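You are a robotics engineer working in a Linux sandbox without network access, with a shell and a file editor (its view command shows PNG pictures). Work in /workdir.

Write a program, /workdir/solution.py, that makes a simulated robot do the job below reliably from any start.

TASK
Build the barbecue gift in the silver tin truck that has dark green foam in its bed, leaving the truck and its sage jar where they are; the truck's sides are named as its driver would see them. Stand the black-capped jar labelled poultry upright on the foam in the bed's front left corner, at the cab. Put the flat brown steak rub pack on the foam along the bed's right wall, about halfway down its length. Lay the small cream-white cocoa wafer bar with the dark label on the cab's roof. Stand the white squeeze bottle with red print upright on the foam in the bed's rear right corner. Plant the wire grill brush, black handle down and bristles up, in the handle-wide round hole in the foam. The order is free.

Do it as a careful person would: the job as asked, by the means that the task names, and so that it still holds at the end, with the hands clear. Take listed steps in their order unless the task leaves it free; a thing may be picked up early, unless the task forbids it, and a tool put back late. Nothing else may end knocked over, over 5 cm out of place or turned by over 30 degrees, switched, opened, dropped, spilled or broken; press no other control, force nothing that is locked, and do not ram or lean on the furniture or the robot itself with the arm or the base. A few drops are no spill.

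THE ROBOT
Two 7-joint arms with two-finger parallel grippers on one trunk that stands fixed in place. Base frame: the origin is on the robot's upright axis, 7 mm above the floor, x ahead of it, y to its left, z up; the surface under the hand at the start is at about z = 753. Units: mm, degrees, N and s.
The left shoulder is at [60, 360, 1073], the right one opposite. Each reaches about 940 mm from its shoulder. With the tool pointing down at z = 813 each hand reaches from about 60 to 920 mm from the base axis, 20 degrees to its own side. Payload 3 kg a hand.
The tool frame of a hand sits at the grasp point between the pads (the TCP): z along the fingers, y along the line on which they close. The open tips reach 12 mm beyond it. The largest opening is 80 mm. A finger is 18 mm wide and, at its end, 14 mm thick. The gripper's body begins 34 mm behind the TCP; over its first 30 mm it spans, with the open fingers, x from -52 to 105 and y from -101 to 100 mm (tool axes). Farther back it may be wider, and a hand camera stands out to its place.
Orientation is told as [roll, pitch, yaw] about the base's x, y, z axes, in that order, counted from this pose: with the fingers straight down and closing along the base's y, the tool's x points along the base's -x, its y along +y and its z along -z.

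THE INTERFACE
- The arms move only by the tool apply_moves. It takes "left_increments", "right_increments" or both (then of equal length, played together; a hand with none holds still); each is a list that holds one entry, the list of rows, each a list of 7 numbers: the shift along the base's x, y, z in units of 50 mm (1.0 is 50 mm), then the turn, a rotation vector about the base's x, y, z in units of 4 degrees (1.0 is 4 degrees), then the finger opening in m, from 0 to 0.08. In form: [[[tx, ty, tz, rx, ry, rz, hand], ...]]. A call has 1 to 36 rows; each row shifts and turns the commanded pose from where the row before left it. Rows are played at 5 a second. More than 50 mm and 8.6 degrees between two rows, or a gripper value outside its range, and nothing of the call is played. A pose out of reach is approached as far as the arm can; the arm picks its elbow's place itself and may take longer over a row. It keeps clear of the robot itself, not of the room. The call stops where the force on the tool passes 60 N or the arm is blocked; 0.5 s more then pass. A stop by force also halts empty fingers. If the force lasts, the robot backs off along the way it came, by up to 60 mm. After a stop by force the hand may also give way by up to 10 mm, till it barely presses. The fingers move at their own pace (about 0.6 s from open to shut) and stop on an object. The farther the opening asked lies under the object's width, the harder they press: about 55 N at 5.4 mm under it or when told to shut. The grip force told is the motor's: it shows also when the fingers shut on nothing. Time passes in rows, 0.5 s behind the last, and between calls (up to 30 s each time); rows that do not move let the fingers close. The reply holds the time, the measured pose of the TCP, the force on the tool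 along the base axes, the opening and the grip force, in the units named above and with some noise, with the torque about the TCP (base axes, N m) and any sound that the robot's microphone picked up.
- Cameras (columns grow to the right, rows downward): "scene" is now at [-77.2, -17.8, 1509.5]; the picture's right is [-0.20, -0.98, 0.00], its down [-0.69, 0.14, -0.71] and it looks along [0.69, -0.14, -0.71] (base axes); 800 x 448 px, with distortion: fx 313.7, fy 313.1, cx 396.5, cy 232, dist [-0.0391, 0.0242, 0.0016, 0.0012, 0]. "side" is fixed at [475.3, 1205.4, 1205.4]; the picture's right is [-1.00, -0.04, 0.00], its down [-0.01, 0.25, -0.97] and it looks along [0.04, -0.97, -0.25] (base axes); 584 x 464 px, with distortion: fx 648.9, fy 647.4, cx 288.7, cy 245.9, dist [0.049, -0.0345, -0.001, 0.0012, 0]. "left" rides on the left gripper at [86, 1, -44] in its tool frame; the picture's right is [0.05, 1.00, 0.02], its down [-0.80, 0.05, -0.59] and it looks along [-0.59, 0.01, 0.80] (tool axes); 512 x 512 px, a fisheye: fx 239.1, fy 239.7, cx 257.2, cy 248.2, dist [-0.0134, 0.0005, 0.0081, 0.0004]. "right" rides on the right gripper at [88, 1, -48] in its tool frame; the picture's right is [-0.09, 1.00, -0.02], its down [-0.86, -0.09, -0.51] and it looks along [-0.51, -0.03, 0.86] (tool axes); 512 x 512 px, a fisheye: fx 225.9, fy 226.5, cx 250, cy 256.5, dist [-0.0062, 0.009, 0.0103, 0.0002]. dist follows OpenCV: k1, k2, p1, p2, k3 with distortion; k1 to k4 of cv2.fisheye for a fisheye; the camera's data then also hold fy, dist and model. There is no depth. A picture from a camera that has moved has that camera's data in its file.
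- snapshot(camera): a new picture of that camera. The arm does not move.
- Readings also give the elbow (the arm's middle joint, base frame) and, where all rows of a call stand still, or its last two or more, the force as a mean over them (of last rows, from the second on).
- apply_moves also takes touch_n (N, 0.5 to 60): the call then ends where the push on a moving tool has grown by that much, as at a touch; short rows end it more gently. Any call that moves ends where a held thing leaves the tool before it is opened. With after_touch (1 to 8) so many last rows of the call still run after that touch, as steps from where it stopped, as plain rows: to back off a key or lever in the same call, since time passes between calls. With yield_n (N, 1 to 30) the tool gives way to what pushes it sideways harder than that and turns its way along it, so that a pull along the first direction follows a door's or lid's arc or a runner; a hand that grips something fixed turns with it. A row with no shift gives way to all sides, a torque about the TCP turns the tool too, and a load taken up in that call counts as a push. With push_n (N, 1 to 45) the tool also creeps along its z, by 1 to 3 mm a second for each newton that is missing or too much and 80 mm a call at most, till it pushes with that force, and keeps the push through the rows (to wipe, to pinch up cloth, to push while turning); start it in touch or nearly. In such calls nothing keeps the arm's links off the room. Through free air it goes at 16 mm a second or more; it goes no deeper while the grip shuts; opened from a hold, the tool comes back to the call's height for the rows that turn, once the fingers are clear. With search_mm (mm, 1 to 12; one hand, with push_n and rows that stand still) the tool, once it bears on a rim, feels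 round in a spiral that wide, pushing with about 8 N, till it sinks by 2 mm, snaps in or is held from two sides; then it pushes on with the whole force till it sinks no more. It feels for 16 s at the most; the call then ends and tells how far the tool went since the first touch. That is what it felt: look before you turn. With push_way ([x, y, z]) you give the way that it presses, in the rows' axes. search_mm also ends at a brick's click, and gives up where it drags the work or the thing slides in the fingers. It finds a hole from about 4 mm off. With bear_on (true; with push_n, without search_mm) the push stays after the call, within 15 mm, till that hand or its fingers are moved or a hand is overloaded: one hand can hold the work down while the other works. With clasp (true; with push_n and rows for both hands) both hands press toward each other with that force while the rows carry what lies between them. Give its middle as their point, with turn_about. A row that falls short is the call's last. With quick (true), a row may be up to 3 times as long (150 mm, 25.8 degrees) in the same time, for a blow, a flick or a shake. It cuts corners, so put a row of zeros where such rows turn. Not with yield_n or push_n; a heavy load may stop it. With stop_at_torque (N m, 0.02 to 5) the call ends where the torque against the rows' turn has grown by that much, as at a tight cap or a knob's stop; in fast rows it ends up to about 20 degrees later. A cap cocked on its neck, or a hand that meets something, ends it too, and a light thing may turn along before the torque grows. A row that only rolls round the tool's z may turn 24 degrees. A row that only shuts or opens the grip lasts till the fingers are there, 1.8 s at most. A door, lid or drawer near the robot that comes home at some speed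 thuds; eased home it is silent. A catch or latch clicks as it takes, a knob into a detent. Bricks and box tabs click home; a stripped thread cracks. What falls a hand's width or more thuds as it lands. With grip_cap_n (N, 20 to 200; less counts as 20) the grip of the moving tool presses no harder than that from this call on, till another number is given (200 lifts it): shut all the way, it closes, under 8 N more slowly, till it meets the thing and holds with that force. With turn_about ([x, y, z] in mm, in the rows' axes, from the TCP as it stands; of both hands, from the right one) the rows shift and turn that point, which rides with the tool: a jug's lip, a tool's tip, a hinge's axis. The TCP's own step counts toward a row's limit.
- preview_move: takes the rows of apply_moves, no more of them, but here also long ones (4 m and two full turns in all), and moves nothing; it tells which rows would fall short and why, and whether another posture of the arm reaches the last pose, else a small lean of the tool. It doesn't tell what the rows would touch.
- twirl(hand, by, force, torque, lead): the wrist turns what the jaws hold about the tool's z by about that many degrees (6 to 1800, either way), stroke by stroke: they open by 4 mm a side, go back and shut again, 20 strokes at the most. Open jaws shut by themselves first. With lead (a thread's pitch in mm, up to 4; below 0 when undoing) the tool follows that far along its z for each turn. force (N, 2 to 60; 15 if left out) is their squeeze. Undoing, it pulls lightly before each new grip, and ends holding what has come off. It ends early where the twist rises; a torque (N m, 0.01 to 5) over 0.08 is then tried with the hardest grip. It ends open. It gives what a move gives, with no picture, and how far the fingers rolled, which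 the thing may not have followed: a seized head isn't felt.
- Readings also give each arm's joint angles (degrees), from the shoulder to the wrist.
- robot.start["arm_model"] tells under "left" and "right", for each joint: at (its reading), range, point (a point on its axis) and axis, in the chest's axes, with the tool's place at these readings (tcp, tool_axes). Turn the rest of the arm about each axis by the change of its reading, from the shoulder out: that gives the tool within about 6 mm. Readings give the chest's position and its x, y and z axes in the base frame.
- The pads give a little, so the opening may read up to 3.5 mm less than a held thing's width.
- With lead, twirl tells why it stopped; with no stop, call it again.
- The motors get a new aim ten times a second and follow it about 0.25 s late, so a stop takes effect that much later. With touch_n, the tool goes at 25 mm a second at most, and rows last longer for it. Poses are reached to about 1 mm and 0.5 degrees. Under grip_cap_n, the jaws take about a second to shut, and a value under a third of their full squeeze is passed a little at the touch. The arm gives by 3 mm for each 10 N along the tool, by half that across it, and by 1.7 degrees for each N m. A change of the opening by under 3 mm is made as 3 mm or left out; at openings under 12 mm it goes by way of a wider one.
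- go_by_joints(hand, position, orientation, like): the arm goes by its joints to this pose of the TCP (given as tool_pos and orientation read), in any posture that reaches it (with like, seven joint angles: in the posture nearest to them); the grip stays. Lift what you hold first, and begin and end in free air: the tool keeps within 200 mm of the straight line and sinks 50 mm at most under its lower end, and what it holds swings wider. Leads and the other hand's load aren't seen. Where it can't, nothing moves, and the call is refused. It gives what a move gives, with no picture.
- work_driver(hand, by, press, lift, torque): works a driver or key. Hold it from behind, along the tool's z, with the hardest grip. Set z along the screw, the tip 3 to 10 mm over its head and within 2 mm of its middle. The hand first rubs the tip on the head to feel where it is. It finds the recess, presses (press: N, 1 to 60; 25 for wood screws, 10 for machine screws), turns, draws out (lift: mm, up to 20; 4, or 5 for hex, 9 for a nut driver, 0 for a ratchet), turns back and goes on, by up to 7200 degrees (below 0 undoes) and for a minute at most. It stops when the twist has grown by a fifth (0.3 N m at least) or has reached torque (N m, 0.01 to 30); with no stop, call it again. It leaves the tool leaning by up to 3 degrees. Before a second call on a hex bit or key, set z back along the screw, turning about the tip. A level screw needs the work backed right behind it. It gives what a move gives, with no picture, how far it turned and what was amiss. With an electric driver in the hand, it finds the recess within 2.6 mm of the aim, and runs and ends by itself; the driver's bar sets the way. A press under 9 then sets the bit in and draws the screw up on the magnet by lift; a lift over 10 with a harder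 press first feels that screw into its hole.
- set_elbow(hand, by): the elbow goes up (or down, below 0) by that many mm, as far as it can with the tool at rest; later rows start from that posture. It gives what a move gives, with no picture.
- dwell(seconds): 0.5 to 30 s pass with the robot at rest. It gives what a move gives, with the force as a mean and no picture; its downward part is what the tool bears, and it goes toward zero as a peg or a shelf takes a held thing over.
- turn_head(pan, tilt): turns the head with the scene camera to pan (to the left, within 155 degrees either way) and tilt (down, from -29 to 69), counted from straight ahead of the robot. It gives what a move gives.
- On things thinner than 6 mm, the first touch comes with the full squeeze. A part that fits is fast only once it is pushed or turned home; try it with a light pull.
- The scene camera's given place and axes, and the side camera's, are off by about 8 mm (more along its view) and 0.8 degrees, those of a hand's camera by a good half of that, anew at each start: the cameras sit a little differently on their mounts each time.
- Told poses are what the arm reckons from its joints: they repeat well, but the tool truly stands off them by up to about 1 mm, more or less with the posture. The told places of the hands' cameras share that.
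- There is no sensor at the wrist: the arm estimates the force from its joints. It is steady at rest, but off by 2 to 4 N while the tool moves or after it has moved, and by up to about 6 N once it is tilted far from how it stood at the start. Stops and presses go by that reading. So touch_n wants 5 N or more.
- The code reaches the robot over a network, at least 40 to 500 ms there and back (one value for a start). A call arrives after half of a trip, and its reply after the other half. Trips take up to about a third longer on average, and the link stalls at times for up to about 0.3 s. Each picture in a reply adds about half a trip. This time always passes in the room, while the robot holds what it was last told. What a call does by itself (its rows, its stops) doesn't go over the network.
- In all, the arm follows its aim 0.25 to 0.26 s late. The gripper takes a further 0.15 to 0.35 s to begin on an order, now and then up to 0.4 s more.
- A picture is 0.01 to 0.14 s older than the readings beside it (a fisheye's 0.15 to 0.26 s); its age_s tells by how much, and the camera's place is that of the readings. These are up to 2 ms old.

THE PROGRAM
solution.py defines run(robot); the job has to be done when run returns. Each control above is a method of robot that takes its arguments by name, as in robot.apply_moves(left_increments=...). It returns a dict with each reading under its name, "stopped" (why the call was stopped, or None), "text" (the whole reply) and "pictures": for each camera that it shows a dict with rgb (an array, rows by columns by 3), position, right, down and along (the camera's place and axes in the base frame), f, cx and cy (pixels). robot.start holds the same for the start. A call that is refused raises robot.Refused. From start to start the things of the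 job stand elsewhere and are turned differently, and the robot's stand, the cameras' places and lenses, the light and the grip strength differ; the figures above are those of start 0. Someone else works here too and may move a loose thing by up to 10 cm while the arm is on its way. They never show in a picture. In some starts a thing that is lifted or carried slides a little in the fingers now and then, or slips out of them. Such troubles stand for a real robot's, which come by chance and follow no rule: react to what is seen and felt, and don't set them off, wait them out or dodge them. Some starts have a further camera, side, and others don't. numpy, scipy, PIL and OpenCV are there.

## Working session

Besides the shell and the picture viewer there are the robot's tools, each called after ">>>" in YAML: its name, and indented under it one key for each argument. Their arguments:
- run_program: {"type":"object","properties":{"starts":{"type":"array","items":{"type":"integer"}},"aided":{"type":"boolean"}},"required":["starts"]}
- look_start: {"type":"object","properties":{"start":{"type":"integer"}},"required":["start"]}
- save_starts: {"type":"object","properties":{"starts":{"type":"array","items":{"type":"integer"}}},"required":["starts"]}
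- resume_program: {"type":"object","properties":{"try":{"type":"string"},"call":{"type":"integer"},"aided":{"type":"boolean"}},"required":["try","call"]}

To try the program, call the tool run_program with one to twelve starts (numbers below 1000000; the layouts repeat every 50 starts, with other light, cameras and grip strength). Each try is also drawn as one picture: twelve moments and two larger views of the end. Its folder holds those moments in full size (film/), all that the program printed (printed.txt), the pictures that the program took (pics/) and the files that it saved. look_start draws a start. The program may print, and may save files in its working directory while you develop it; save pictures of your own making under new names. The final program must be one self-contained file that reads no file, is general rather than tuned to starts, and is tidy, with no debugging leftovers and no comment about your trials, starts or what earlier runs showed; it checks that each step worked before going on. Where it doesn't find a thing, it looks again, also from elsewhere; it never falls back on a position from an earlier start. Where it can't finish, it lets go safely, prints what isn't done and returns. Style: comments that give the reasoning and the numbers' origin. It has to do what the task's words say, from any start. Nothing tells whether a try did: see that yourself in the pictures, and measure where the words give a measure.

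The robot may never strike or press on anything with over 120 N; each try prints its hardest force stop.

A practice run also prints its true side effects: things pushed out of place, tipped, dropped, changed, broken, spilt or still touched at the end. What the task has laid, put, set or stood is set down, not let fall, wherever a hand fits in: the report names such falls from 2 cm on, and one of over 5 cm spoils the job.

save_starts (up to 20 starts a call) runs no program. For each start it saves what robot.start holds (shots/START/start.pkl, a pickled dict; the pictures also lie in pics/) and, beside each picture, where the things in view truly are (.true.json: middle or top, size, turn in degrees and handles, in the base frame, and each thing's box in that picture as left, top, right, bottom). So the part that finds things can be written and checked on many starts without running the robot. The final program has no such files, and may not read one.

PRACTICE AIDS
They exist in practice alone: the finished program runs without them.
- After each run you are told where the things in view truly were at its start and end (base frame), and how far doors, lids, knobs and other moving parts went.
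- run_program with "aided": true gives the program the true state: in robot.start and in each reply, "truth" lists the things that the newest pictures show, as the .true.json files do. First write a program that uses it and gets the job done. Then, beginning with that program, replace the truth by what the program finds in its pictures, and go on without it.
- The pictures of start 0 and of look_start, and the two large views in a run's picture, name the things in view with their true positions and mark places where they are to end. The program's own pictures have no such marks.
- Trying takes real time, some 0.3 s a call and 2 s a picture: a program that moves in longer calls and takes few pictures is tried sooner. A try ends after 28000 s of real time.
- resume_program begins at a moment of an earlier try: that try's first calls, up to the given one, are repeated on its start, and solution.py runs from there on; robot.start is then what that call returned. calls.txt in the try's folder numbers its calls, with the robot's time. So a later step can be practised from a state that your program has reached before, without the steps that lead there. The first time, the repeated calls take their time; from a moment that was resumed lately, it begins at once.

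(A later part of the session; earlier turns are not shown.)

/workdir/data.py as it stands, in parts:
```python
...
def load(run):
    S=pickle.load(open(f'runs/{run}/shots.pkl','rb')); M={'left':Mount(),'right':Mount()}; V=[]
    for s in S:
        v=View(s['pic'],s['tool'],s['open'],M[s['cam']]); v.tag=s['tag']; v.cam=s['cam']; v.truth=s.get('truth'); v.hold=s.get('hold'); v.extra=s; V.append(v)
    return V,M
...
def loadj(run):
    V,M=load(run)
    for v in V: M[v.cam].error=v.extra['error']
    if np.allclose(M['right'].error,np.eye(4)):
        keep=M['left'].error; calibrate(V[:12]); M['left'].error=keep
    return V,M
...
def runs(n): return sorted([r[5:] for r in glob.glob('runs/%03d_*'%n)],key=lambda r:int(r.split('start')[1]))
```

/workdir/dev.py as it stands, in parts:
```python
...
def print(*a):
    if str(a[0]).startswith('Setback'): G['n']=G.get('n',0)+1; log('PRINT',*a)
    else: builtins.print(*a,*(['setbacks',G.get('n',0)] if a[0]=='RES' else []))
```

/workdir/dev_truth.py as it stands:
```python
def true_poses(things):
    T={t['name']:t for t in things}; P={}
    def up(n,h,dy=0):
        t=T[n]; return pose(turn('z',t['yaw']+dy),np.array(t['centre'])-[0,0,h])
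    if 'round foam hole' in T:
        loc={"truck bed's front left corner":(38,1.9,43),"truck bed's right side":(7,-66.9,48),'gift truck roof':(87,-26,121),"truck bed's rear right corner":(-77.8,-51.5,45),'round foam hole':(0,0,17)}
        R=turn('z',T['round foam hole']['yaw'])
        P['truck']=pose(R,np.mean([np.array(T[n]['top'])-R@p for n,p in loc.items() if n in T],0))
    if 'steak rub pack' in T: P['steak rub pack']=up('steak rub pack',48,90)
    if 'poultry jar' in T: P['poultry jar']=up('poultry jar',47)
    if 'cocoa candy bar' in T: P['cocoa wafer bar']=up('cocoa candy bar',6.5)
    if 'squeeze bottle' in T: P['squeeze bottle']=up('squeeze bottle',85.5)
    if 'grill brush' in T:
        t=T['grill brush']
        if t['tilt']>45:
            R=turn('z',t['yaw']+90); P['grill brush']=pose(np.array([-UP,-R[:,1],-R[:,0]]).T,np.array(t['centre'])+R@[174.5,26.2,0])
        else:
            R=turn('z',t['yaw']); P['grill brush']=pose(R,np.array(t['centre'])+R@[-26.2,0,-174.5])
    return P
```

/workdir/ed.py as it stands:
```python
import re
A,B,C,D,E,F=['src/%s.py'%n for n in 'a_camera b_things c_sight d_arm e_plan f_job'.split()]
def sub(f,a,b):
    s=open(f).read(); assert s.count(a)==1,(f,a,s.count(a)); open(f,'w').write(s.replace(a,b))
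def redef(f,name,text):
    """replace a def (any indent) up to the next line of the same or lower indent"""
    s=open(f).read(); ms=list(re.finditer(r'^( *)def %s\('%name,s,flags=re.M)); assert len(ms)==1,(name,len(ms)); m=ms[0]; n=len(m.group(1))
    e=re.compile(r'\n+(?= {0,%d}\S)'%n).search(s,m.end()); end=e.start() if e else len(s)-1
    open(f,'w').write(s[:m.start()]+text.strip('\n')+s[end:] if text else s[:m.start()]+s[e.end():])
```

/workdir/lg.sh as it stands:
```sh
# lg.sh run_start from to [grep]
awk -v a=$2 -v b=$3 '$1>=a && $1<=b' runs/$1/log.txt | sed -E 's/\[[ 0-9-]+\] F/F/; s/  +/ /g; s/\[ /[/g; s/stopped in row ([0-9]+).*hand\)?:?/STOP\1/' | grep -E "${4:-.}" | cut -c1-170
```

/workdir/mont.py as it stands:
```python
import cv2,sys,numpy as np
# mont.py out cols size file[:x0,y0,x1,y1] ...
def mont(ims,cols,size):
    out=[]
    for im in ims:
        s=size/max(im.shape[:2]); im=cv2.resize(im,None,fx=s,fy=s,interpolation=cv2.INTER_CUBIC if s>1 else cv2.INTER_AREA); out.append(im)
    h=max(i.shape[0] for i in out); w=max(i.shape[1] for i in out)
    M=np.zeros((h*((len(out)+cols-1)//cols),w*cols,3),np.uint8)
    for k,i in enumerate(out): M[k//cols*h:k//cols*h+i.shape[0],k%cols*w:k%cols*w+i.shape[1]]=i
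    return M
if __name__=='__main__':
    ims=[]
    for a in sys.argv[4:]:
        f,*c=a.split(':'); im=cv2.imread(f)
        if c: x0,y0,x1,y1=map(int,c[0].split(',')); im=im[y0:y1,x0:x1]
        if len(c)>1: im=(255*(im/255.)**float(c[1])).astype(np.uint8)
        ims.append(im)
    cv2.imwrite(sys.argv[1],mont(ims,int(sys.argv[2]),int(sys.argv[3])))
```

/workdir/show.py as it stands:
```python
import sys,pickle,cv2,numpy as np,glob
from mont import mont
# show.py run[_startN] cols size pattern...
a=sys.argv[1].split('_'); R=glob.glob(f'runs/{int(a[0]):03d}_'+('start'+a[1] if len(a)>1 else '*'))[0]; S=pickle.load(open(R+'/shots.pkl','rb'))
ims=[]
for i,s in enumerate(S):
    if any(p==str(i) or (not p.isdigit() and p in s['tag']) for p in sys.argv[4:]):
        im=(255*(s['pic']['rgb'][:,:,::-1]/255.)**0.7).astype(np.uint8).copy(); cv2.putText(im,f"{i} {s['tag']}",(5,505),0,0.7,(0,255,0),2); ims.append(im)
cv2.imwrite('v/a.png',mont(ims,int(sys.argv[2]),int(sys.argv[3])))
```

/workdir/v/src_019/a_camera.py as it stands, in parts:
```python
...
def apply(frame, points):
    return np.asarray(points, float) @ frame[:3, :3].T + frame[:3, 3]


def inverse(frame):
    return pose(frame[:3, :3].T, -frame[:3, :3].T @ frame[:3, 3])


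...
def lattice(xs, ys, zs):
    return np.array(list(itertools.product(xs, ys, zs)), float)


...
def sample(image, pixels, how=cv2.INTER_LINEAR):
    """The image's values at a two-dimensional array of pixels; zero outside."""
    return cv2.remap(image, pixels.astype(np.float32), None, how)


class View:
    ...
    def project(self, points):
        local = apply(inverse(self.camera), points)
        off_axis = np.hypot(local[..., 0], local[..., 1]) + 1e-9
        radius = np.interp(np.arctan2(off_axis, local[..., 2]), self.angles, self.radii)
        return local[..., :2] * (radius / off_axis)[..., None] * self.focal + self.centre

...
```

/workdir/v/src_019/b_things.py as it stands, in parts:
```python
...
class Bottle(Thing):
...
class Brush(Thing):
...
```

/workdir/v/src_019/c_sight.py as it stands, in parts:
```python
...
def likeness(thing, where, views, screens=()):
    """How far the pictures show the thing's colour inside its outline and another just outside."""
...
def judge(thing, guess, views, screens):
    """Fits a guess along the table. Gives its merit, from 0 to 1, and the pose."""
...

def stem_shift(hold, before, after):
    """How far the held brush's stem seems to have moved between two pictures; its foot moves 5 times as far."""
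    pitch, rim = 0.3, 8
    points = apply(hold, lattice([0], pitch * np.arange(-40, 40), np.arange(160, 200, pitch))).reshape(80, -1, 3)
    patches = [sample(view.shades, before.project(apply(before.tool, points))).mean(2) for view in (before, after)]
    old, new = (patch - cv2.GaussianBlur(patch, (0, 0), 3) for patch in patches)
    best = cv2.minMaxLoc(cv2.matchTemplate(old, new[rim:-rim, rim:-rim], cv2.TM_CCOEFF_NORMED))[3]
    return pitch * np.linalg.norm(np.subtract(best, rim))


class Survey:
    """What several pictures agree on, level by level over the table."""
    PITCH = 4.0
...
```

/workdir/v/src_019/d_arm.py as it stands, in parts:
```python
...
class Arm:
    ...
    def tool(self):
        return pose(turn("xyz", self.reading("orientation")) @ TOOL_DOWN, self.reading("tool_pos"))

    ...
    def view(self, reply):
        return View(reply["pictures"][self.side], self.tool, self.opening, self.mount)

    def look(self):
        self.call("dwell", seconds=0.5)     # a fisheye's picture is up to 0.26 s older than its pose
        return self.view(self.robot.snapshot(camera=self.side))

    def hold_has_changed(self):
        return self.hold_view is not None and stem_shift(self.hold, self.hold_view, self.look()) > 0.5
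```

```bash
cd /workdir && sh lg.sh 019_start11 720 790 | cut -c1-150; python3 show.py 19_11 3 420 37 41 52 53 54 55
```

```text
 721.6 . l slide [469.3 108.2 825.9] F [1.8 0. -1.6] o 24.8 53.1 inhand [28.8 -26.5 -3.3] tilt 91
 723.5 . l swing [526.7 128.8 865. ] F [0.4 1.8 -2.1] o 24.8 53.3 inhand [29.1 -26.1 -3.4] tilt 76
 725.1 . l swing [583.6 150.2 914.5] F [0.7 2.6 -4.3] o 24.8 53.0 inhand [29.6 -25.9 -1.6] tilt 56
 726.8 . l swing [640.6 171.4 954.5] F [-0.3 3. -2.9] o 24.8 53.1 inhand [28.7 -26.2 -1.3] tilt 30
 728.8 . l swing [697.9 192. 964. ] F [0.6 3.5 -4.7] o 24.8 53.5 inhand [29.1 -26.6 -1.4] tilt 3
 730.0 look 61 look_past_load grill brush
 730.0 FIT truck 1 0.85 [0.6 0.3]
 730.0 HOLD grill brush e 0.81 foot [-8.7 -0.4 0.1] rot [-0. 2.9 -0. ] tilt 2.7 true 3
 732.5 . l swing [730.4 194. 986.2] F [0. 4.9 -5.8] o 24.8 52.8 inhand [29.5 -26.4 -1.7] tilt 3
 733.5 . l swing [762.4 194.7 1009.6] F [-1.2 5.5 -4.8] o 24.8 53.2 inhand [28.8 -26. -2. ] tilt 2
 734.6 . l swing [794.6 196.3 1031.3] F [1.4 3.7 -6.3] o 24.8 53.1 inhand [29.4 -25.9 -1.8] tilt 1
 735.7 . l swing [826.8 197.8 1055.4] F [1.1 4.3 -6.7] o 24.8 53.5 inhand [29.6 -25.8 -1.3] tilt 0
 736.8 look 62 look_past_load grill brush
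 738.2 look 63 hold_has_changed grill brush
 742.4 . l feel [826. 197.8 978.1] F [0.5 5.2 -3.6] o 24.8 53.3 inhand [29. -25.6 -1.6] tilt 0
 743.2 . l slide [827.2 197.8 978.1] F [-1.4 5.1 -2.1] o 24.8 53.1 inhand [28.9 -25.6 -1.6] tilt 0
 744.1 . l slide [827.2 197.8 978.3] F [-1.4 5.1 -2.2] o 24.8 53.4 inhand [28.7 -25.6 -1.5] tilt 0
 744.9 . l slide [826. 197.6 977.6] F [0.7 6.2 -3.5] o 24.8 53.2 inhand [28.5 -25.8 -1.6] tilt 0
 745.9 . l slide [826.7 198.7 977.6] F [0. 6. -2.7] o 24.8 52.8 inhand [29.4 -26. -1.2] tilt 0
 750.4 . l feel [826.6 198.1 957.4] F [2.9 5.4 -3.1] o 24.8 53.5 STOP19 [28.6 -26.5 -1.4] tilt 0
 756.2 . l feel [827.1 198.1 927.9] F [2. 5. -3.3] o 24.8 52.8 STOP25 [29.1 -26.2 -2. ] tilt 0
 757.8 . l fingers [827.1 198.1 927.9] F [2. 5.1 -3.4] o 39.8 0.0 
 759.7 . l slide [776.9 231.7 934.6] F [1.7 6. -4. ] o 39.8 0.1 
 761.6 . l swing [786.9 232.8 981.8] F [2.7 3.5 -3.7] o 39.8 0.1 
 763.6 . l swing [795. 282.1 1029.8] F [0.6 0.8 -2.4] o 39.8 0.2 
 764.7 look 64 look_into_truck grill brush
 766.1 . l swing [794.6 280.6 1115. ] F [2. 2.1 -3.5] o 39.8 0.1 
 768.2 . l swing [781.8 257.1 1115.1] F [3.4 2.3 -1.7] o 39.8 0.1 
 770.5 . l swing [768.7 233. 1115.3] F [2.3 1.1 -0.3] o 39.8 0.0 
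 772.8 . l swing [755.2 209.1 1114.8] F [0.9 1.9 -1.9] o 39.8 0.1 
 775.1 . l swing [742.4 184.3 1114.2] F [1.6 1.5 -2.3] o 39.8 0.0 
 776.2 . l swing [742.7 184.7 1030.2] F [1.8 2.7 -0.2] o 39.8 0.1 
 777.4 look 65 look_into_truck grill brush
 777.4 FIT truck 2 0.78 [0.1 0.2]
 777.4 FIT grill brush 2 0.88 [1.9 1.1]
 777.4 INSPECT err [-1.1 0.3 -1. ] yaw -0.4 [1, 1, 1, 1]
 779.4 . l swing [645.6 384.2 1076.3] F [1.6 2. -3.1] o 39.8 0.1 
 780.9 . l swing [499.8 479.8 1044.7] F [1.3 1.7 -1.1] o 39.8 0.0 
```

View /workdir/v/a.png

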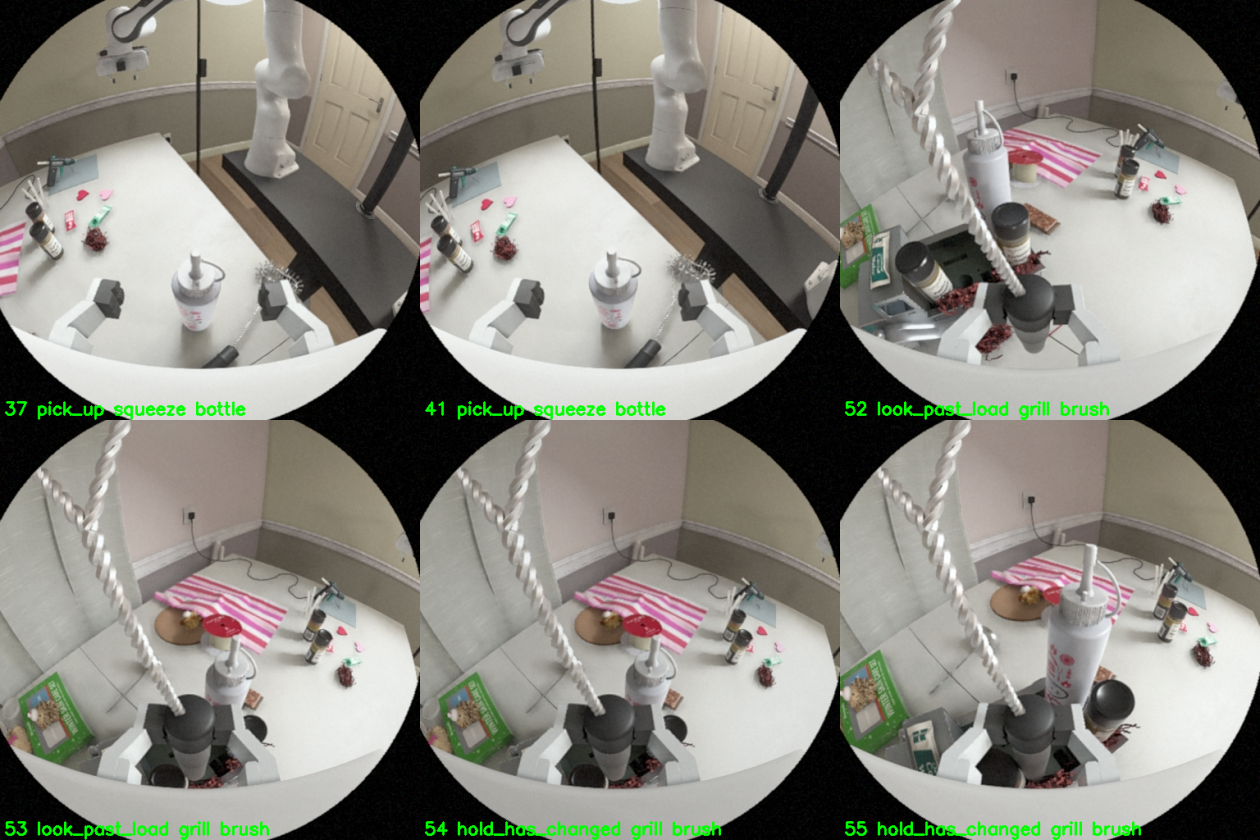

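```bash
cd /workdir && cat data.py | head -60; grep -l stem_shift t*.py
```

```text
import sys,pickle,glob,time; sys.path.insert(0,'src')
from f_job import *
from mont import mont
exec(open('dev_truth.py').read())
np.set_printoptions(linewidth=200,suppress=True)
def load(run):
    S=pickle.load(open(f'runs/{run}/shots.pkl','rb')); M={'left':Mount(),'right':Mount()}; V=[]
    for s in S:
        v=View(s['pic'],s['tool'],s['open'],M[s['cam']]); v.tag=s['tag']; v.cam=s['cam']; v.truth=s.get('truth'); v.hold=s.get('hold'); v.extra=s; V.append(v)
    return V,M
def ortho(v,F,xr,yr,s=3,gam=1,grid=20):
    xs=np.arange(xr[0],xr[1],1/s); ys=np.arange(yr[1],yr[0],-1/s); X,Y=np.meshgrid(xs,ys)
    uv=v.project(apply(F,np.stack([X,Y,0*X],-1))).astype(np.float32)
    im=cv2.remap(v.rgb,uv[...,0],uv[...,1],cv2.INTER_CUBIC)[:,:,::-1]; im=(255*(im/255.)**gam).astype(np.uint8).copy()
    if grid:
        for x in range(int(np.ceil(xr[0]/grid))*grid,xr[1],grid):
            cv2.putText(im,str(x),(int((x-xr[0])*s)-8,12),0,0.35,(0,200,0),1)
            for y in range(int(np.ceil(yr[0]/grid))*grid,yr[1],grid):
                cv2.circle(im,(int((x-xr[0])*s),int((yr[1]-y)*s)),1,(0,200,0),-1)
                cv2.putText(im,str(y),(0,int((yr[1]-y)*s)+4),0,0.35,(0,200,0),1)
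    return im
RUNS=['005_start1','006_start2','006_start3','006_start4','006_start5']
def loadc(run):
    V,M=load(run); C=pickle.load(open('v/cal.pkl','rb'))
    for h in M: M[h].error=C[run,h]
    return V,M
def overlay(v,thing,where,s=4,size=None,gam=0.6,dots=True,col=(0,255,0),im=None):
    d=thing.edges(apply(inverse(where),v.eye)); px=v.project(apply(where,d[:,0]))
    c=(px.min(0)+px.max(0))/2; half=size or (np.ptp(px,axis=0).max()/2+12)
    W=640 if s is None or s<20 else s; k=W/(2*half)
    A=np.array([[k,0,W/2-k*c[0]],[0,k,W/2-k*c[1]]])
    im=cv2.warpAffine((255*(v.rgb[:,:,::-1]/255.)**gam).astype(np.uint8),A,(W,W),flags=cv2.INTER_CUBIC)
    if dots:
        for p in px@A[:,:2].T+A[:,2]: cv2.circle(im,(int(p[0]*8),int(p[1]*8)),7,col,-1,cv2.LINE_AA,3)
    return im
def loadj(run):
    V,M=load(run)
    for v in V: M[v.cam].error=v.extra['error']
    if np.allclose(M['right'].error,np.eye(4)):
        keep=M['left'].error; calibrate(V[:12]); M['left'].error=keep
    return V,M
def alltruth(V,i=None):
    T={}
    for v in V[:None if i is None else i+1]: T.update({t['name']:t for t in v.truth or []})
    return T
def runs(n): return sorted([r[5:] for r in glob.glob('runs/%03d_*'%n)],key=lambda r:int(r.split('start')[1]))
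```

```bash
cd /workdir && cat > t52.py <<'E'
from data import *
def ss(hold,before,after,z=(160,200),y=40,rim=8):
    pitch=0.3
    points = apply(hold, lattice([0], pitch * np.arange(-y, y), np.arange(*z, pitch))).reshape(2*y, -1, 3)
    patches = [sample(view.shades, before.project(apply(before.tool, points))).mean(2) for view in (before, after)]
    old, new = (patch - cv2.GaussianBlur(patch, (0, 0), 3) for patch in patches)
    R=cv2.matchTemplate(old, new[rim:-rim, rim:-rim], cv2.TM_CCOEFF_NORMED); 
    R4=cv2.resize(R,None,fx=5,fy=5,interpolation=cv2.INTER_CUBIC); _,m,_,b=cv2.minMaxLoc(R4)
    return (pitch*((np.array(b)-2)/5-rim)).round(2).tolist(),round(m,2)
for n in (14,15,17,18,19):
  for r in runs(n):
    V,M=load(r)
    for v in V: M[v.cam].error=v.extra['error']
    first=None
    for i,v in enumerate(V):
        if v.extra['held']=='grill brush':
            t=[t for t in v.truth or [] if t['name']=='grill brush']
            P=t and inverse(v.tool)@true_poses(t)['grill brush']
            a=t and round(float(np.degrees(np.arctan2(P[2,2],P[0,2]))),1)
            if first is None: first=v; a0=a; continue
            if (v.tool@v.hold)[2,2]>0.9: print(r,i,ss(v.hold,first,v),'tilt',t and t[0]['tilt'],a0,a)
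        else: first=None
E
python3 t52.py
```

```text
014_start0 36 ([-0.18, -0.06], 0.81) tilt 1 -16.9 -16.8
014_start1 51 ([0.06, 0.06], 0.75) tilt 1 -17.0 -16.7
014_start2 36 ([-0.12, -0.06], 0.83) tilt 0 -17.2 -16.3
014_start2 42 ([-0.18, -0.06], 0.83) tilt 0 -17.0 -16.1
014_start2 48 ([-0.12, -0.06], 0.81) tilt 0 -17.0 -16.4
014_start2 54 ([-0.72, -0.12], 0.89) tilt 9 -16.9 -25.4
014_start2 69 ([0.12, 0.0], 0.81) tilt 0 -17.0 -16.1
014_start5 46 ([-0.36, -0.06], 0.9) tilt 0 -16.9 -16.9
014_start18 38 ([-0.42, -0.12], 0.81) tilt 0 -17.1 -16.8
014_start54 38 ([-0.06, -0.06], 0.79) tilt 0 -16.8 -16.6
015_start3 122 ([0.12, 0.06], 0.89) tilt 0 -10.0 -9.0
015_start3 128 ([0.12, 0.06], 0.81) tilt 0 -10.1 -9.3
015_start3 134 ([0.12, 0.06], 0.88) tilt 0 -10.0 -9.3
015_start3 140 ([0.12, 0.06], 0.83) tilt 0 -10.1 -9.3
015_start3 146 ([0.12, 0.0], 0.89) tilt 0 -9.8 -9.1
015_start3 152 ([0.12, 0.12], 0.82) tilt 0 -10.1 -9.2
015_start3 158 ([0.18, 0.06], 0.87) tilt 0 -10.2 -9.6
015_start7 82 ([-0.12, -0.06], 0.7) tilt 0 -10.1 -7.2
015_start7 88 ([0.18, 0.06], 0.64) tilt 0 -10.0 -3.5
015_start7 94 ([1.68, 0.18], 0.6) tilt 4 -10.0 -9.5
015_start7 100 ([0.12, 0.06], 0.74) tilt 0 -10.1 -6.1
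015_start7 106 ([0.12, 0.06], 0.73) tilt 0 -10.0 -8.9
015_start7 117 ([-0.12, -0.06], 0.86) tilt 0 -10.0 -9.0
017_start3 55 ([0.06, 0.0], 0.77) tilt 0 -9.9 -9.7
017_start3 56 ([0.06, 0.0], 0.77) tilt 0 -9.9 -9.7
017_start6 83 ([-0.12, -0.06], 0.68) tilt 0 -10.2 -9.8
017_start6 84 ([-0.12, -0.06], 0.68) tilt 0 -10.2 -9.8
017_start7 72 ([-0.12, -0.06], 0.76) tilt 0 -10.1 -9.3
017_start7 73 ([-0.12, -0.06], 0.76) tilt 0 -10.1 -9.3
017_start9 68 ([0.12, 0.06], 0.79) tilt 0 -10.3 -9.3
017_start9 69 ([0.0, 0.0], 0.79) tilt 0 -10.3 -9.3
018_start10 46 ([0.0, 0.06], 0.69) tilt 1 -9.8 -5.7
018_start10 47 ([0.0, 0.06], 0.69) tilt 1 -9.8 -5.7
018_start12 35 ([0.12, 0.06], 0.65) tilt 0 -9.8 -9.3
018_start12 36 ([0.06, 0.06], 0.65) tilt 0 -9.8 -9.3
018_start13 41 ([-0.12, -0.06], 0.74) tilt 0 -10.1 -6.6
018_start13 42 ([-0.12, -0.06], 0.74) tilt 0 -10.1 -6.6
018_start14 46 ([-0.12, -0.06], 0.73) tilt 0 -9.9 -9.6
018_start14 47 ([-0.12, -0.06], 0.72) tilt 0 -9.9 -9.6
018_start15 36 ([-0.06, -0.06], 0.79) tilt 0 -10.0 -9.0
018_start15 37 ([-0.06, -0.06], 0.78) tilt 0 -10.0 -9.0
019_start8 36 ([0.06, -0.06], 0.64) tilt 0 -10.1 -8.8
019_start8 37 ([0.06, -0.06], 0.65) tilt 0 -10.1 -8.8
019_start11 53 ([-1.02, 0.12], 0.49) tilt 4 -10.0 -9.8
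019_start11 54 ([-0.78, 0.18], 0.5) tilt 4 -10.0 -9.8
019_start11 55 ([-1.74, 0.12], 0.56) tilt 3 -10.0 -9.4
019_start11 62 ([0.18, -0.06], 0.62) tilt 0 -9.9 -7.1
019_start11 63 ([0.18, -0.06], 0.62) tilt 0 -9.9 -7.1
019_start16 50 ([0.12, -0.06], 0.62) tilt 0 -9.9 -9.1
019_start16 51 ([0.06, -0.06], 0.62) tilt 0 -9.9 -9.1
019_start17 41 ([0.0, -0.06], 0.59) tilt 0 -10.0 -0.9
019_start17 42 ([0.0, -0.06], 0.59) tilt 0 -10.0 -0.9
019_start19 36 ([0.18, 0.06], 0.65) tilt 0 -10.1 -9.5
019_start19 37 ([0.18, 0.06], 0.65) tilt 0 -10.1 -9.5
019_start61 36 ([0.12, 0.0], 0.57) tilt 0 -10.0 -9.4
019_start61 37 ([0.12, 0.0], 0.57) tilt 0 -10.0 -9.5
```

```bash
cd /workdir && cat > t52.py <<'E'
from data import *
def ss(hold,before,after):
    pitch,rim=0.25,14
    out=[]
    for start,end in Brush.rough:
        line=np.linspace(start,end,250)
        points=apply(before.tool@hold,line+pitch*lattice([0],np.arange(-rim-14,rim+15),[0])[:,None])
        patches = [sample(view.shades, before.project(points)).mean(2) for view in (before, after)]
        old, new = (patch - cv2.GaussianBlur(patch, (0, 0), 5, sigmaY=0.1) for patch in patches)
        R=cv2.matchTemplate(old, new[rim:-rim, rim:-rim], cv2.TM_CCOEFF); _,m,_,b=cv2.minMaxLoc(R)
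        out.append((round(m,1),(pitch*np.subtract(b,rim)).tolist(),round(float(cv2.matchTemplate(old, new[rim:-rim, rim:-rim], cv2.TM_CCOEFF_NORMED).max()),2)))
    return sorted(out)[::-1]
for n in (14,15,17,18,19):
  for r in runs(n):
    V,M=load(r)
    for v in V: M[v.cam].error=v.extra['error']
    first=None
    for i,v in enumerate(V):
        if v.extra['held']=='grill brush':
            t=[t for t in v.truth or [] if t['name']=='grill brush']
            if first is None: first=v; k=0; continue
            k+=1
            if (v.tool@v.hold)[2,2]>0.9 and (k==1 or i in(54,55)): print(r,i,ss(v.hold,first,v),'tilt',t and t[0]['tilt'])
        else: first=None
E
python3 t52.py
```

```text
014_start0 36 [(10.3, [1.0, 3.5], 0.35), (7.4, [0.0, 0.0], 0.57)] tilt 1
014_start1 51 [(6.7, [1.0, -0.5], 0.43), (1.5, [1.25, -0.5], 0.11)] tilt 1
014_start2 36 [(8.0, [0.5, -0.25], 0.53), (3.5, [1.5, -3.0], 0.32)] tilt 0
014_start2 42 [(9.1, [0.5, -0.25], 0.57), (3.4, [1.25, -3.5], 0.29)] tilt 0
014_start2 48 [(9.6, [0.5, -0.25], 0.58), (3.2, [3.5, 3.5], 0.29)] tilt 0
014_start2 54 [(3.3, [-1.25, 0.5], 0.36), (3.1, [-3.5, -1.5], 0.31)] tilt 9
014_start2 69 [(9.2, [0.5, -0.25], 0.56), (2.9, [1.25, -2.5], 0.24)] tilt 0
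014_start5 46 [(4.3, [0.0, 0.0], 0.55), (3.4, [-1.5, -3.5], 0.29)] tilt 0
014_start18 38 [(6.9, [0.0, 0.0], 0.54), (3.2, [0.75, -1.75], 0.21)] tilt 0
014_start54 38 [(8.0, [0.0, 0.0], 0.55), (1.8, [1.5, -3.5], 0.13)] tilt 0
015_start3 122 [(7.9, [0.25, 0.0], 0.64), (3.0, [-2.75, -2.75], 0.18)] tilt 0
015_start3 128 [(6.7, [0.5, -0.25], 0.57), (3.6, [-1.75, -1.5], 0.19)] tilt 0
015_start3 134 [(7.8, [0.0, 0.0], 0.61), (2.6, [-2.0, -2.0], 0.18)] tilt 0
015_start3 140 [(7.1, [0.25, 0.0], 0.62), (2.7, [3.25, 3.5], 0.15)] tilt 0
015_start3 146 [(8.0, [0.25, 0.0], 0.64), (3.0, [-2.5, -2.25], 0.18)] tilt 0
015_start3 152 [(7.0, [0.25, 0.0], 0.59), (3.0, [-1.75, -1.5], 0.16)] tilt 0
015_start3 158 [(7.4, [0.0, 0.0], 0.63), (2.6, [3.25, 3.5], 0.14)] tilt 0
015_start7 82 [(6.0, [0.0, 0.0], 0.56), (2.0, [1.5, 2.75], 0.15)] tilt 0
015_start7 88 [(5.9, [0.25, -0.25], 0.59), (1.7, [3.25, -2.5], 0.13)] tilt 0
015_start7 94 [(3.0, [-2.0, -3.25], 0.21), (2.8, [-1.25, 0.75], 0.31)] tilt 4
015_start7 100 [(7.3, [0.25, -0.25], 0.68), (2.5, [2.0, 2.5], 0.17)] tilt 0
015_start7 106 [(7.1, [0.0, 0.0], 0.69), (3.0, [-1.5, -1.75], 0.19)] tilt 0
015_start7 117 [(7.4, [0.0, 0.0], 0.66), (3.6, [-2.0, -2.25], 0.23)] tilt 0
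017_start3 55 [(8.1, [0.0, 0.0], 0.65), (1.8, [-3.0, -2.5], 0.11)] tilt 0
017_start6 83 [(5.7, [0.5, -0.25], 0.49), (3.4, [-1.75, -0.75], 0.21)] tilt 0
017_start7 72 [(6.3, [0.0, 0.0], 0.6), (2.7, [-2.75, -2.25], 0.19)] tilt 0
017_start9 68 [(8.9, [0.0, 0.0], 0.57), (2.9, [-1.0, -0.75], 0.17)] tilt 0
018_start10 46 [(5.0, [0.25, -0.25], 0.57), (2.3, [1.0, -2.25], 0.14)] tilt 1
018_start12 35 [(6.7, [0.0, 0.0], 0.65), (2.0, [-3.25, -2.75], 0.16)] tilt 0
018_start13 41 [(6.9, [0.0, 0.0], 0.65), (2.8, [0.0, -0.5], 0.2)] tilt 0
018_start14 46 [(7.2, [0.0, 0.0], 0.63), (2.3, [3.5, 3.0], 0.14)] tilt 0
018_start15 36 [(6.0, [0.0, 0.0], 0.53), (2.6, [-1.5, -1.0], 0.24)] tilt 0
019_start8 36 [(9.2, [0.0, 0.0], 0.69), (2.9, [-1.75, -1.5], 0.14)] tilt 0
019_start11 53 [(2.7, [0.75, 3.5], 0.32), (2.1, [1.5, 1.5], 0.16)] tilt 4
019_start11 54 [(2.6, [0.75, 3.5], 0.31), (2.2, [2.0, 2.5], 0.16)] tilt 4
019_start11 55 [(3.0, [1.0, 3.25], 0.32), (1.0, [-0.5, 3.5], 0.11)] tilt 3
019_start11 62 [(5.1, [0.5, -0.25], 0.45), (2.8, [0.75, 3.5], 0.21)] tilt 0
019_start16 50 [(4.3, [0.5, -0.25], 0.51), (1.5, [3.0, 3.25], 0.12)] tilt 0
019_start17 41 [(11.0, [0.0, 0.0], 0.7), (1.4, [3.5, -3.5], 0.09)] tilt 0
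019_start19 36 [(5.0, [0.0, 0.0], 0.67), (2.2, [0.0, -0.5], 0.18)] tilt 0
019_start61 36 [(6.7, [0.5, -0.25], 0.51), (4.3, [-2.25, -2.25], 0.16)] tilt 0
```

```bash
cd /workdir && cat > t53.py <<'E'
from data import *
V,M=loadj('019_start11')
for i in (53,54,55): print(stem_shift(V[i].hold,V[52],V[i]))
pitch,rim=.3,8
points = apply(V[54].hold, lattice([0], pitch * np.arange(-40, 40), np.arange(160, 200, pitch))).reshape(80, -1, 3)
P=[sample(V[i].shades, V[52].project(apply(V[52].tool, points))).mean(2) for i in (52,54,55)]
old,new=(p - cv2.GaussianBlur(p, (0, 0), 3) for p in P[:2])
print(cv2.matchTemplate(old, new[rim:-rim, rim:-rim], cv2.TM_CCOEFF_NORMED)[6:13].round(2))
cv2.imwrite('v/a.png',cv2.resize(np.hstack(P)*230,None,fx=3,fy=3))
E
python3 t53.py
```

```text
1.2
0.4242640687119285
1.7999999999999998
[[ 0.23  0.22  0.21  0.2   0.19  0.17  0.15  0.13  0.1   0.07  0.03 -0.01 -0.05 -0.09 -0.12 -0.14 -0.16]
 [ 0.37  0.37  0.37  0.37  0.37  0.36  0.34  0.32  0.29  0.26  0.22  0.17  0.12  0.08  0.03 -0.01 -0.04]
 [ 0.42  0.44  0.46  0.47  0.48  0.48  0.47  0.46  0.44  0.41  0.38  0.34  0.29  0.25  0.2   0.16  0.12]
 [ 0.38  0.41  0.43  0.45  0.47  0.47  0.48  0.48  0.48  0.47  0.46  0.44  0.41  0.38  0.35  0.32  0.29]
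 [ 0.24  0.27  0.29  0.31  0.33  0.35  0.37  0.39  0.4   0.42  0.43  0.44  0.44  0.44  0.43  0.43  0.41]
 [ 0.05  0.07  0.09  0.11  0.12  0.15  0.17  0.2   0.24  0.27  0.31  0.34  0.37  0.4   0.42  0.44  0.45]
 [-0.12 -0.11 -0.11 -0.1  -0.08 -0.06 -0.03  0.    0.04  0.08  0.13  0.18  0.23  0.27  0.31  0.35  0.37]][ WARN:0@0.461] global loadsave.cpp:1063 imwrite_ Unsupported depth image for selected encoder is fallbacked to CV_8U.
```

View /workdir/v/a.png

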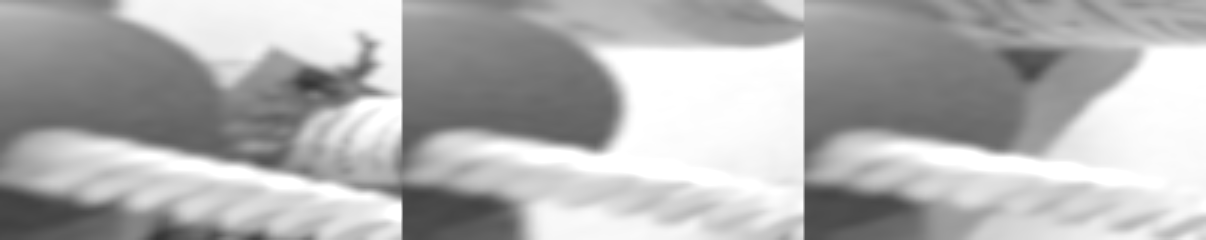

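```bash
cd /workdir && cat > t52.py <<'E'
from data import *
def ss(hold,before,after,z1):
    pitch, rim = 0.2, 12
    points = apply(hold, lattice([0], pitch * np.arange(-60, 60), np.arange(158, z1, pitch))).reshape(120, -1, 3)
    patches = [sample(view.shades, before.project(apply(before.tool, points))).mean(2) for view in (before, after)]
    old, new = (patch - cv2.GaussianBlur(patch, (25, 1), 4) for patch in patches)
    _,m,_,best = cv2.minMaxLoc(cv2.matchTemplate(old, new[rim:-rim, rim:-rim], cv2.TM_CCOEFF_NORMED))
    return '%.2f(%.2f)'%(pitch * np.linalg.norm(np.subtract(best, rim)),m)
for n in (15,17,18,19):
  for r in runs(n):
    V,M=load(r)
    for v in V: M[v.cam].error=v.extra['error']
    first=None
    for i,v in enumerate(V):
        if v.extra['held']=='grill brush':
            t=[t for t in v.truth or [] if t['name']=='grill brush']
            if first is None: first=v; k=0; continue
            k+=1
            if (v.tool@v.hold)[2,2]>0.9 and (k==1 or i in(54,55)): print(r,i,*[ss(v.hold,first,v,z) for z in (180,190)],'tilt',t and t[0]['tilt'])
        else: first=None
E
python3 t52.py
```

```text
015_start3 122 0.00(0.95) 0.00(0.76) tilt 0
015_start3 128 0.00(0.86) 0.00(0.78) tilt 0
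015_start3 134 0.00(0.96) 0.00(0.91) tilt 0
015_start3 140 0.00(0.95) 0.00(0.88) tilt 0
015_start3 146 0.00(0.95) 0.00(0.79) tilt 0
015_start3 152 0.00(0.90) 0.00(0.80) tilt 0
015_start3 158 0.00(0.94) 0.20(0.90) tilt 0
015_start7 82 0.00(0.92) 0.00(0.79) tilt 0
015_start7 88 0.00(0.81) 0.00(0.58) tilt 0
015_start7 94 1.17(0.65) 1.26(0.53) tilt 4
015_start7 100 0.00(0.90) 0.00(0.68) tilt 0
015_start7 106 0.00(0.89) 0.20(0.82) tilt 0
015_start7 117 0.20(0.91) 0.20(0.89) tilt 0
017_start3 55 0.00(0.74) 0.00(0.74) tilt 0
017_start6 83 0.00(0.80) 0.00(0.84) tilt 0
017_start7 72 0.20(0.73) 0.00(0.81) tilt 0
017_start9 68 0.00(0.81) 0.00(0.86) tilt 0
018_start10 46 0.00(0.70) 0.00(0.74) tilt 1
018_start12 35 0.00(0.89) 0.00(0.58) tilt 0
018_start13 41 0.00(0.85) 0.00(0.84) tilt 0
018_start14 46 0.00(0.84) 0.00(0.80) tilt 0
018_start15 36 0.00(0.81) 0.00(0.86) tilt 0
019_start8 36 0.00(0.79) 0.00(0.71) tilt 0
019_start11 53 0.45(0.42) 0.40(0.43) tilt 4
019_start11 54 0.45(0.44) 0.40(0.43) tilt 4
019_start11 55 2.61(0.51) 2.01(0.34) tilt 3
019_start11 62 0.20(0.88) 0.00(0.59) tilt 0
019_start16 50 0.00(0.70) 0.00(0.63) tilt 0
019_start17 41 0.00(0.67) 0.00(0.44) tilt 0
019_start19 36 0.00(0.73) 0.20(0.58) tilt 0
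019_start61 36 0.00(0.68) 0.00(0.57) tilt 0
```

```bash
cd /workdir && python3 - <<'E'
from ed import *
redef(C,'stem_shift','''def stem_shift(hold, before, after):
    """How far the held brush's stem seems to have moved between two pictures; its foot moves 5 times as far.

    It goes by the stem's twists, where they show against the handle's end.
    """
    pitch, rim = 0.2, 12
    points = apply(hold, lattice([0], pitch * np.arange(-60, 60), np.arange(158, 180, pitch))).reshape(120, -1, 3)
    patches = [sample(view.shades, before.project(apply(before.tool, points))).mean(2) for view in (before, after)]
    old, new = (patch - cv2.GaussianBlur(patch, (25, 1), 4) for patch in patches)
    best = cv2.minMaxLoc(cv2.matchTemplate(old, new[rim:-rim, rim:-rim], cv2.TM_CCOEFF_NORMED))[3]
    return pitch * np.linalg.norm(np.subtract(best, rim))
''')
sub(D,'self.look()) > 0.5','self.look()) > 0.3')
E
cat > t53.py <<'E'
from data import *
for n in (17,18,19):
  for r in runs(n):
    V,M=loadj(r); out=[]
    for i,v in enumerate(V):
        if v.tag=='pick_up squeeze bottle':
            T=[t for t in v.truth or [] if t['name']=='squeeze bottle']
            p=[p for n,p,pl in v.extra['poses'] if n=='Bottle'][0]
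            if T:
                b=Bottle(p); m,w=judge(b,p,[v],[]); l=likeness(b,w,[v]); out.append('%d:%.2f(e%.2f l%.2f)d%d'%(i,m,m/(l+1e-6)**.5,l,np.linalg.norm((b.place-T[0]['centre'])[:2])))
    print(r,*out)
E
python3 t53.py
```

```text
017_start3 40:0.62(e0.68 l0.84)d0 41:0.72(e0.72 l1.00)d0 45:0.58(e0.58 l1.00)d6 46:0.58(e0.58 l1.00)d7 47:0.64(e0.64 l1.00)d1 48:0.62(e0.62 l1.00)d1
017_start6 64:0.55(e0.55 l1.00)d0 65:0.71(e0.71 l1.00)d1 69:0.73(e0.73 l1.00)d7 70:0.59(e0.59 l1.00)d6 71:0.72(e0.72 l0.99)d2 72:0.68(e0.68 l1.00)d1
017_start7 50:0.66(e0.66 l1.00)d1 51:0.61(e0.61 l1.00)d0 55:0.57(e0.57 l1.00)d5 56:0.66(e0.66 l1.00)d3 57:0.26(e0.33 l0.63)d14 64:0.39(e0.44 l0.76)d3 65:0.40(e0.40 l1.00)d4
017_start9 46:0.76(e0.76 l1.00)d0 47:0.69(e0.69 l1.00)d0 51:0.79(e0.79 l1.00)d6 52:0.72(e0.72 l1.00)d6 53:0.78(e0.78 l1.00)d5 54:0.60(e0.60 l1.00)d3 55:0.55(e0.60 l0.83)d1 56:0.58(e0.58 l1.00)d1
018_start10 33:0.68(e0.68 l1.00)d1 34:0.65(e0.65 l1.00)d1
018_start11 28:0.71(e0.71 l1.00)d0 29:0.52(e0.52 l1.00)d1
018_start12 27:0.56(e0.72 l0.61)d1 28:0.62(e0.62 l1.00)d1
018_start13 28:0.77(e0.77 l1.00)d1 29:0.56(e0.56 l1.00)d2
018_start14 38:0.60(e0.69 l0.74)d0 39:0.54(e0.54 l1.00)d1
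018_start15 28:0.72(e0.72 l1.00)d0 29:0.60(e0.60 l1.00)d2
019_start8 28:0.76(e0.76 l1.00)d1 29:0.62(e0.62 l1.00)d2
019_start11 37:0.30(e0.65 l0.21)d3 41:0.20(e0.63 l0.10)d0 45:0.00(e0.00 l0.00)d0 46:0.63(e0.63 l1.00)d0
019_start16 42:0.40(e0.51 l0.61)d0 43:0.56(e0.56 l1.00)d1
019_start17 33:0.71(e0.71 l1.00)d0 34:0.59(e0.59 l1.00)d0
019_start19 28:0.57(e0.57 l1.00)d0 29:0.68(e0.68 l1.00)d1
019_start61 28:0.77(e0.77 l1.00)d0 29:0.73(e0.73 l1.00)d2
```

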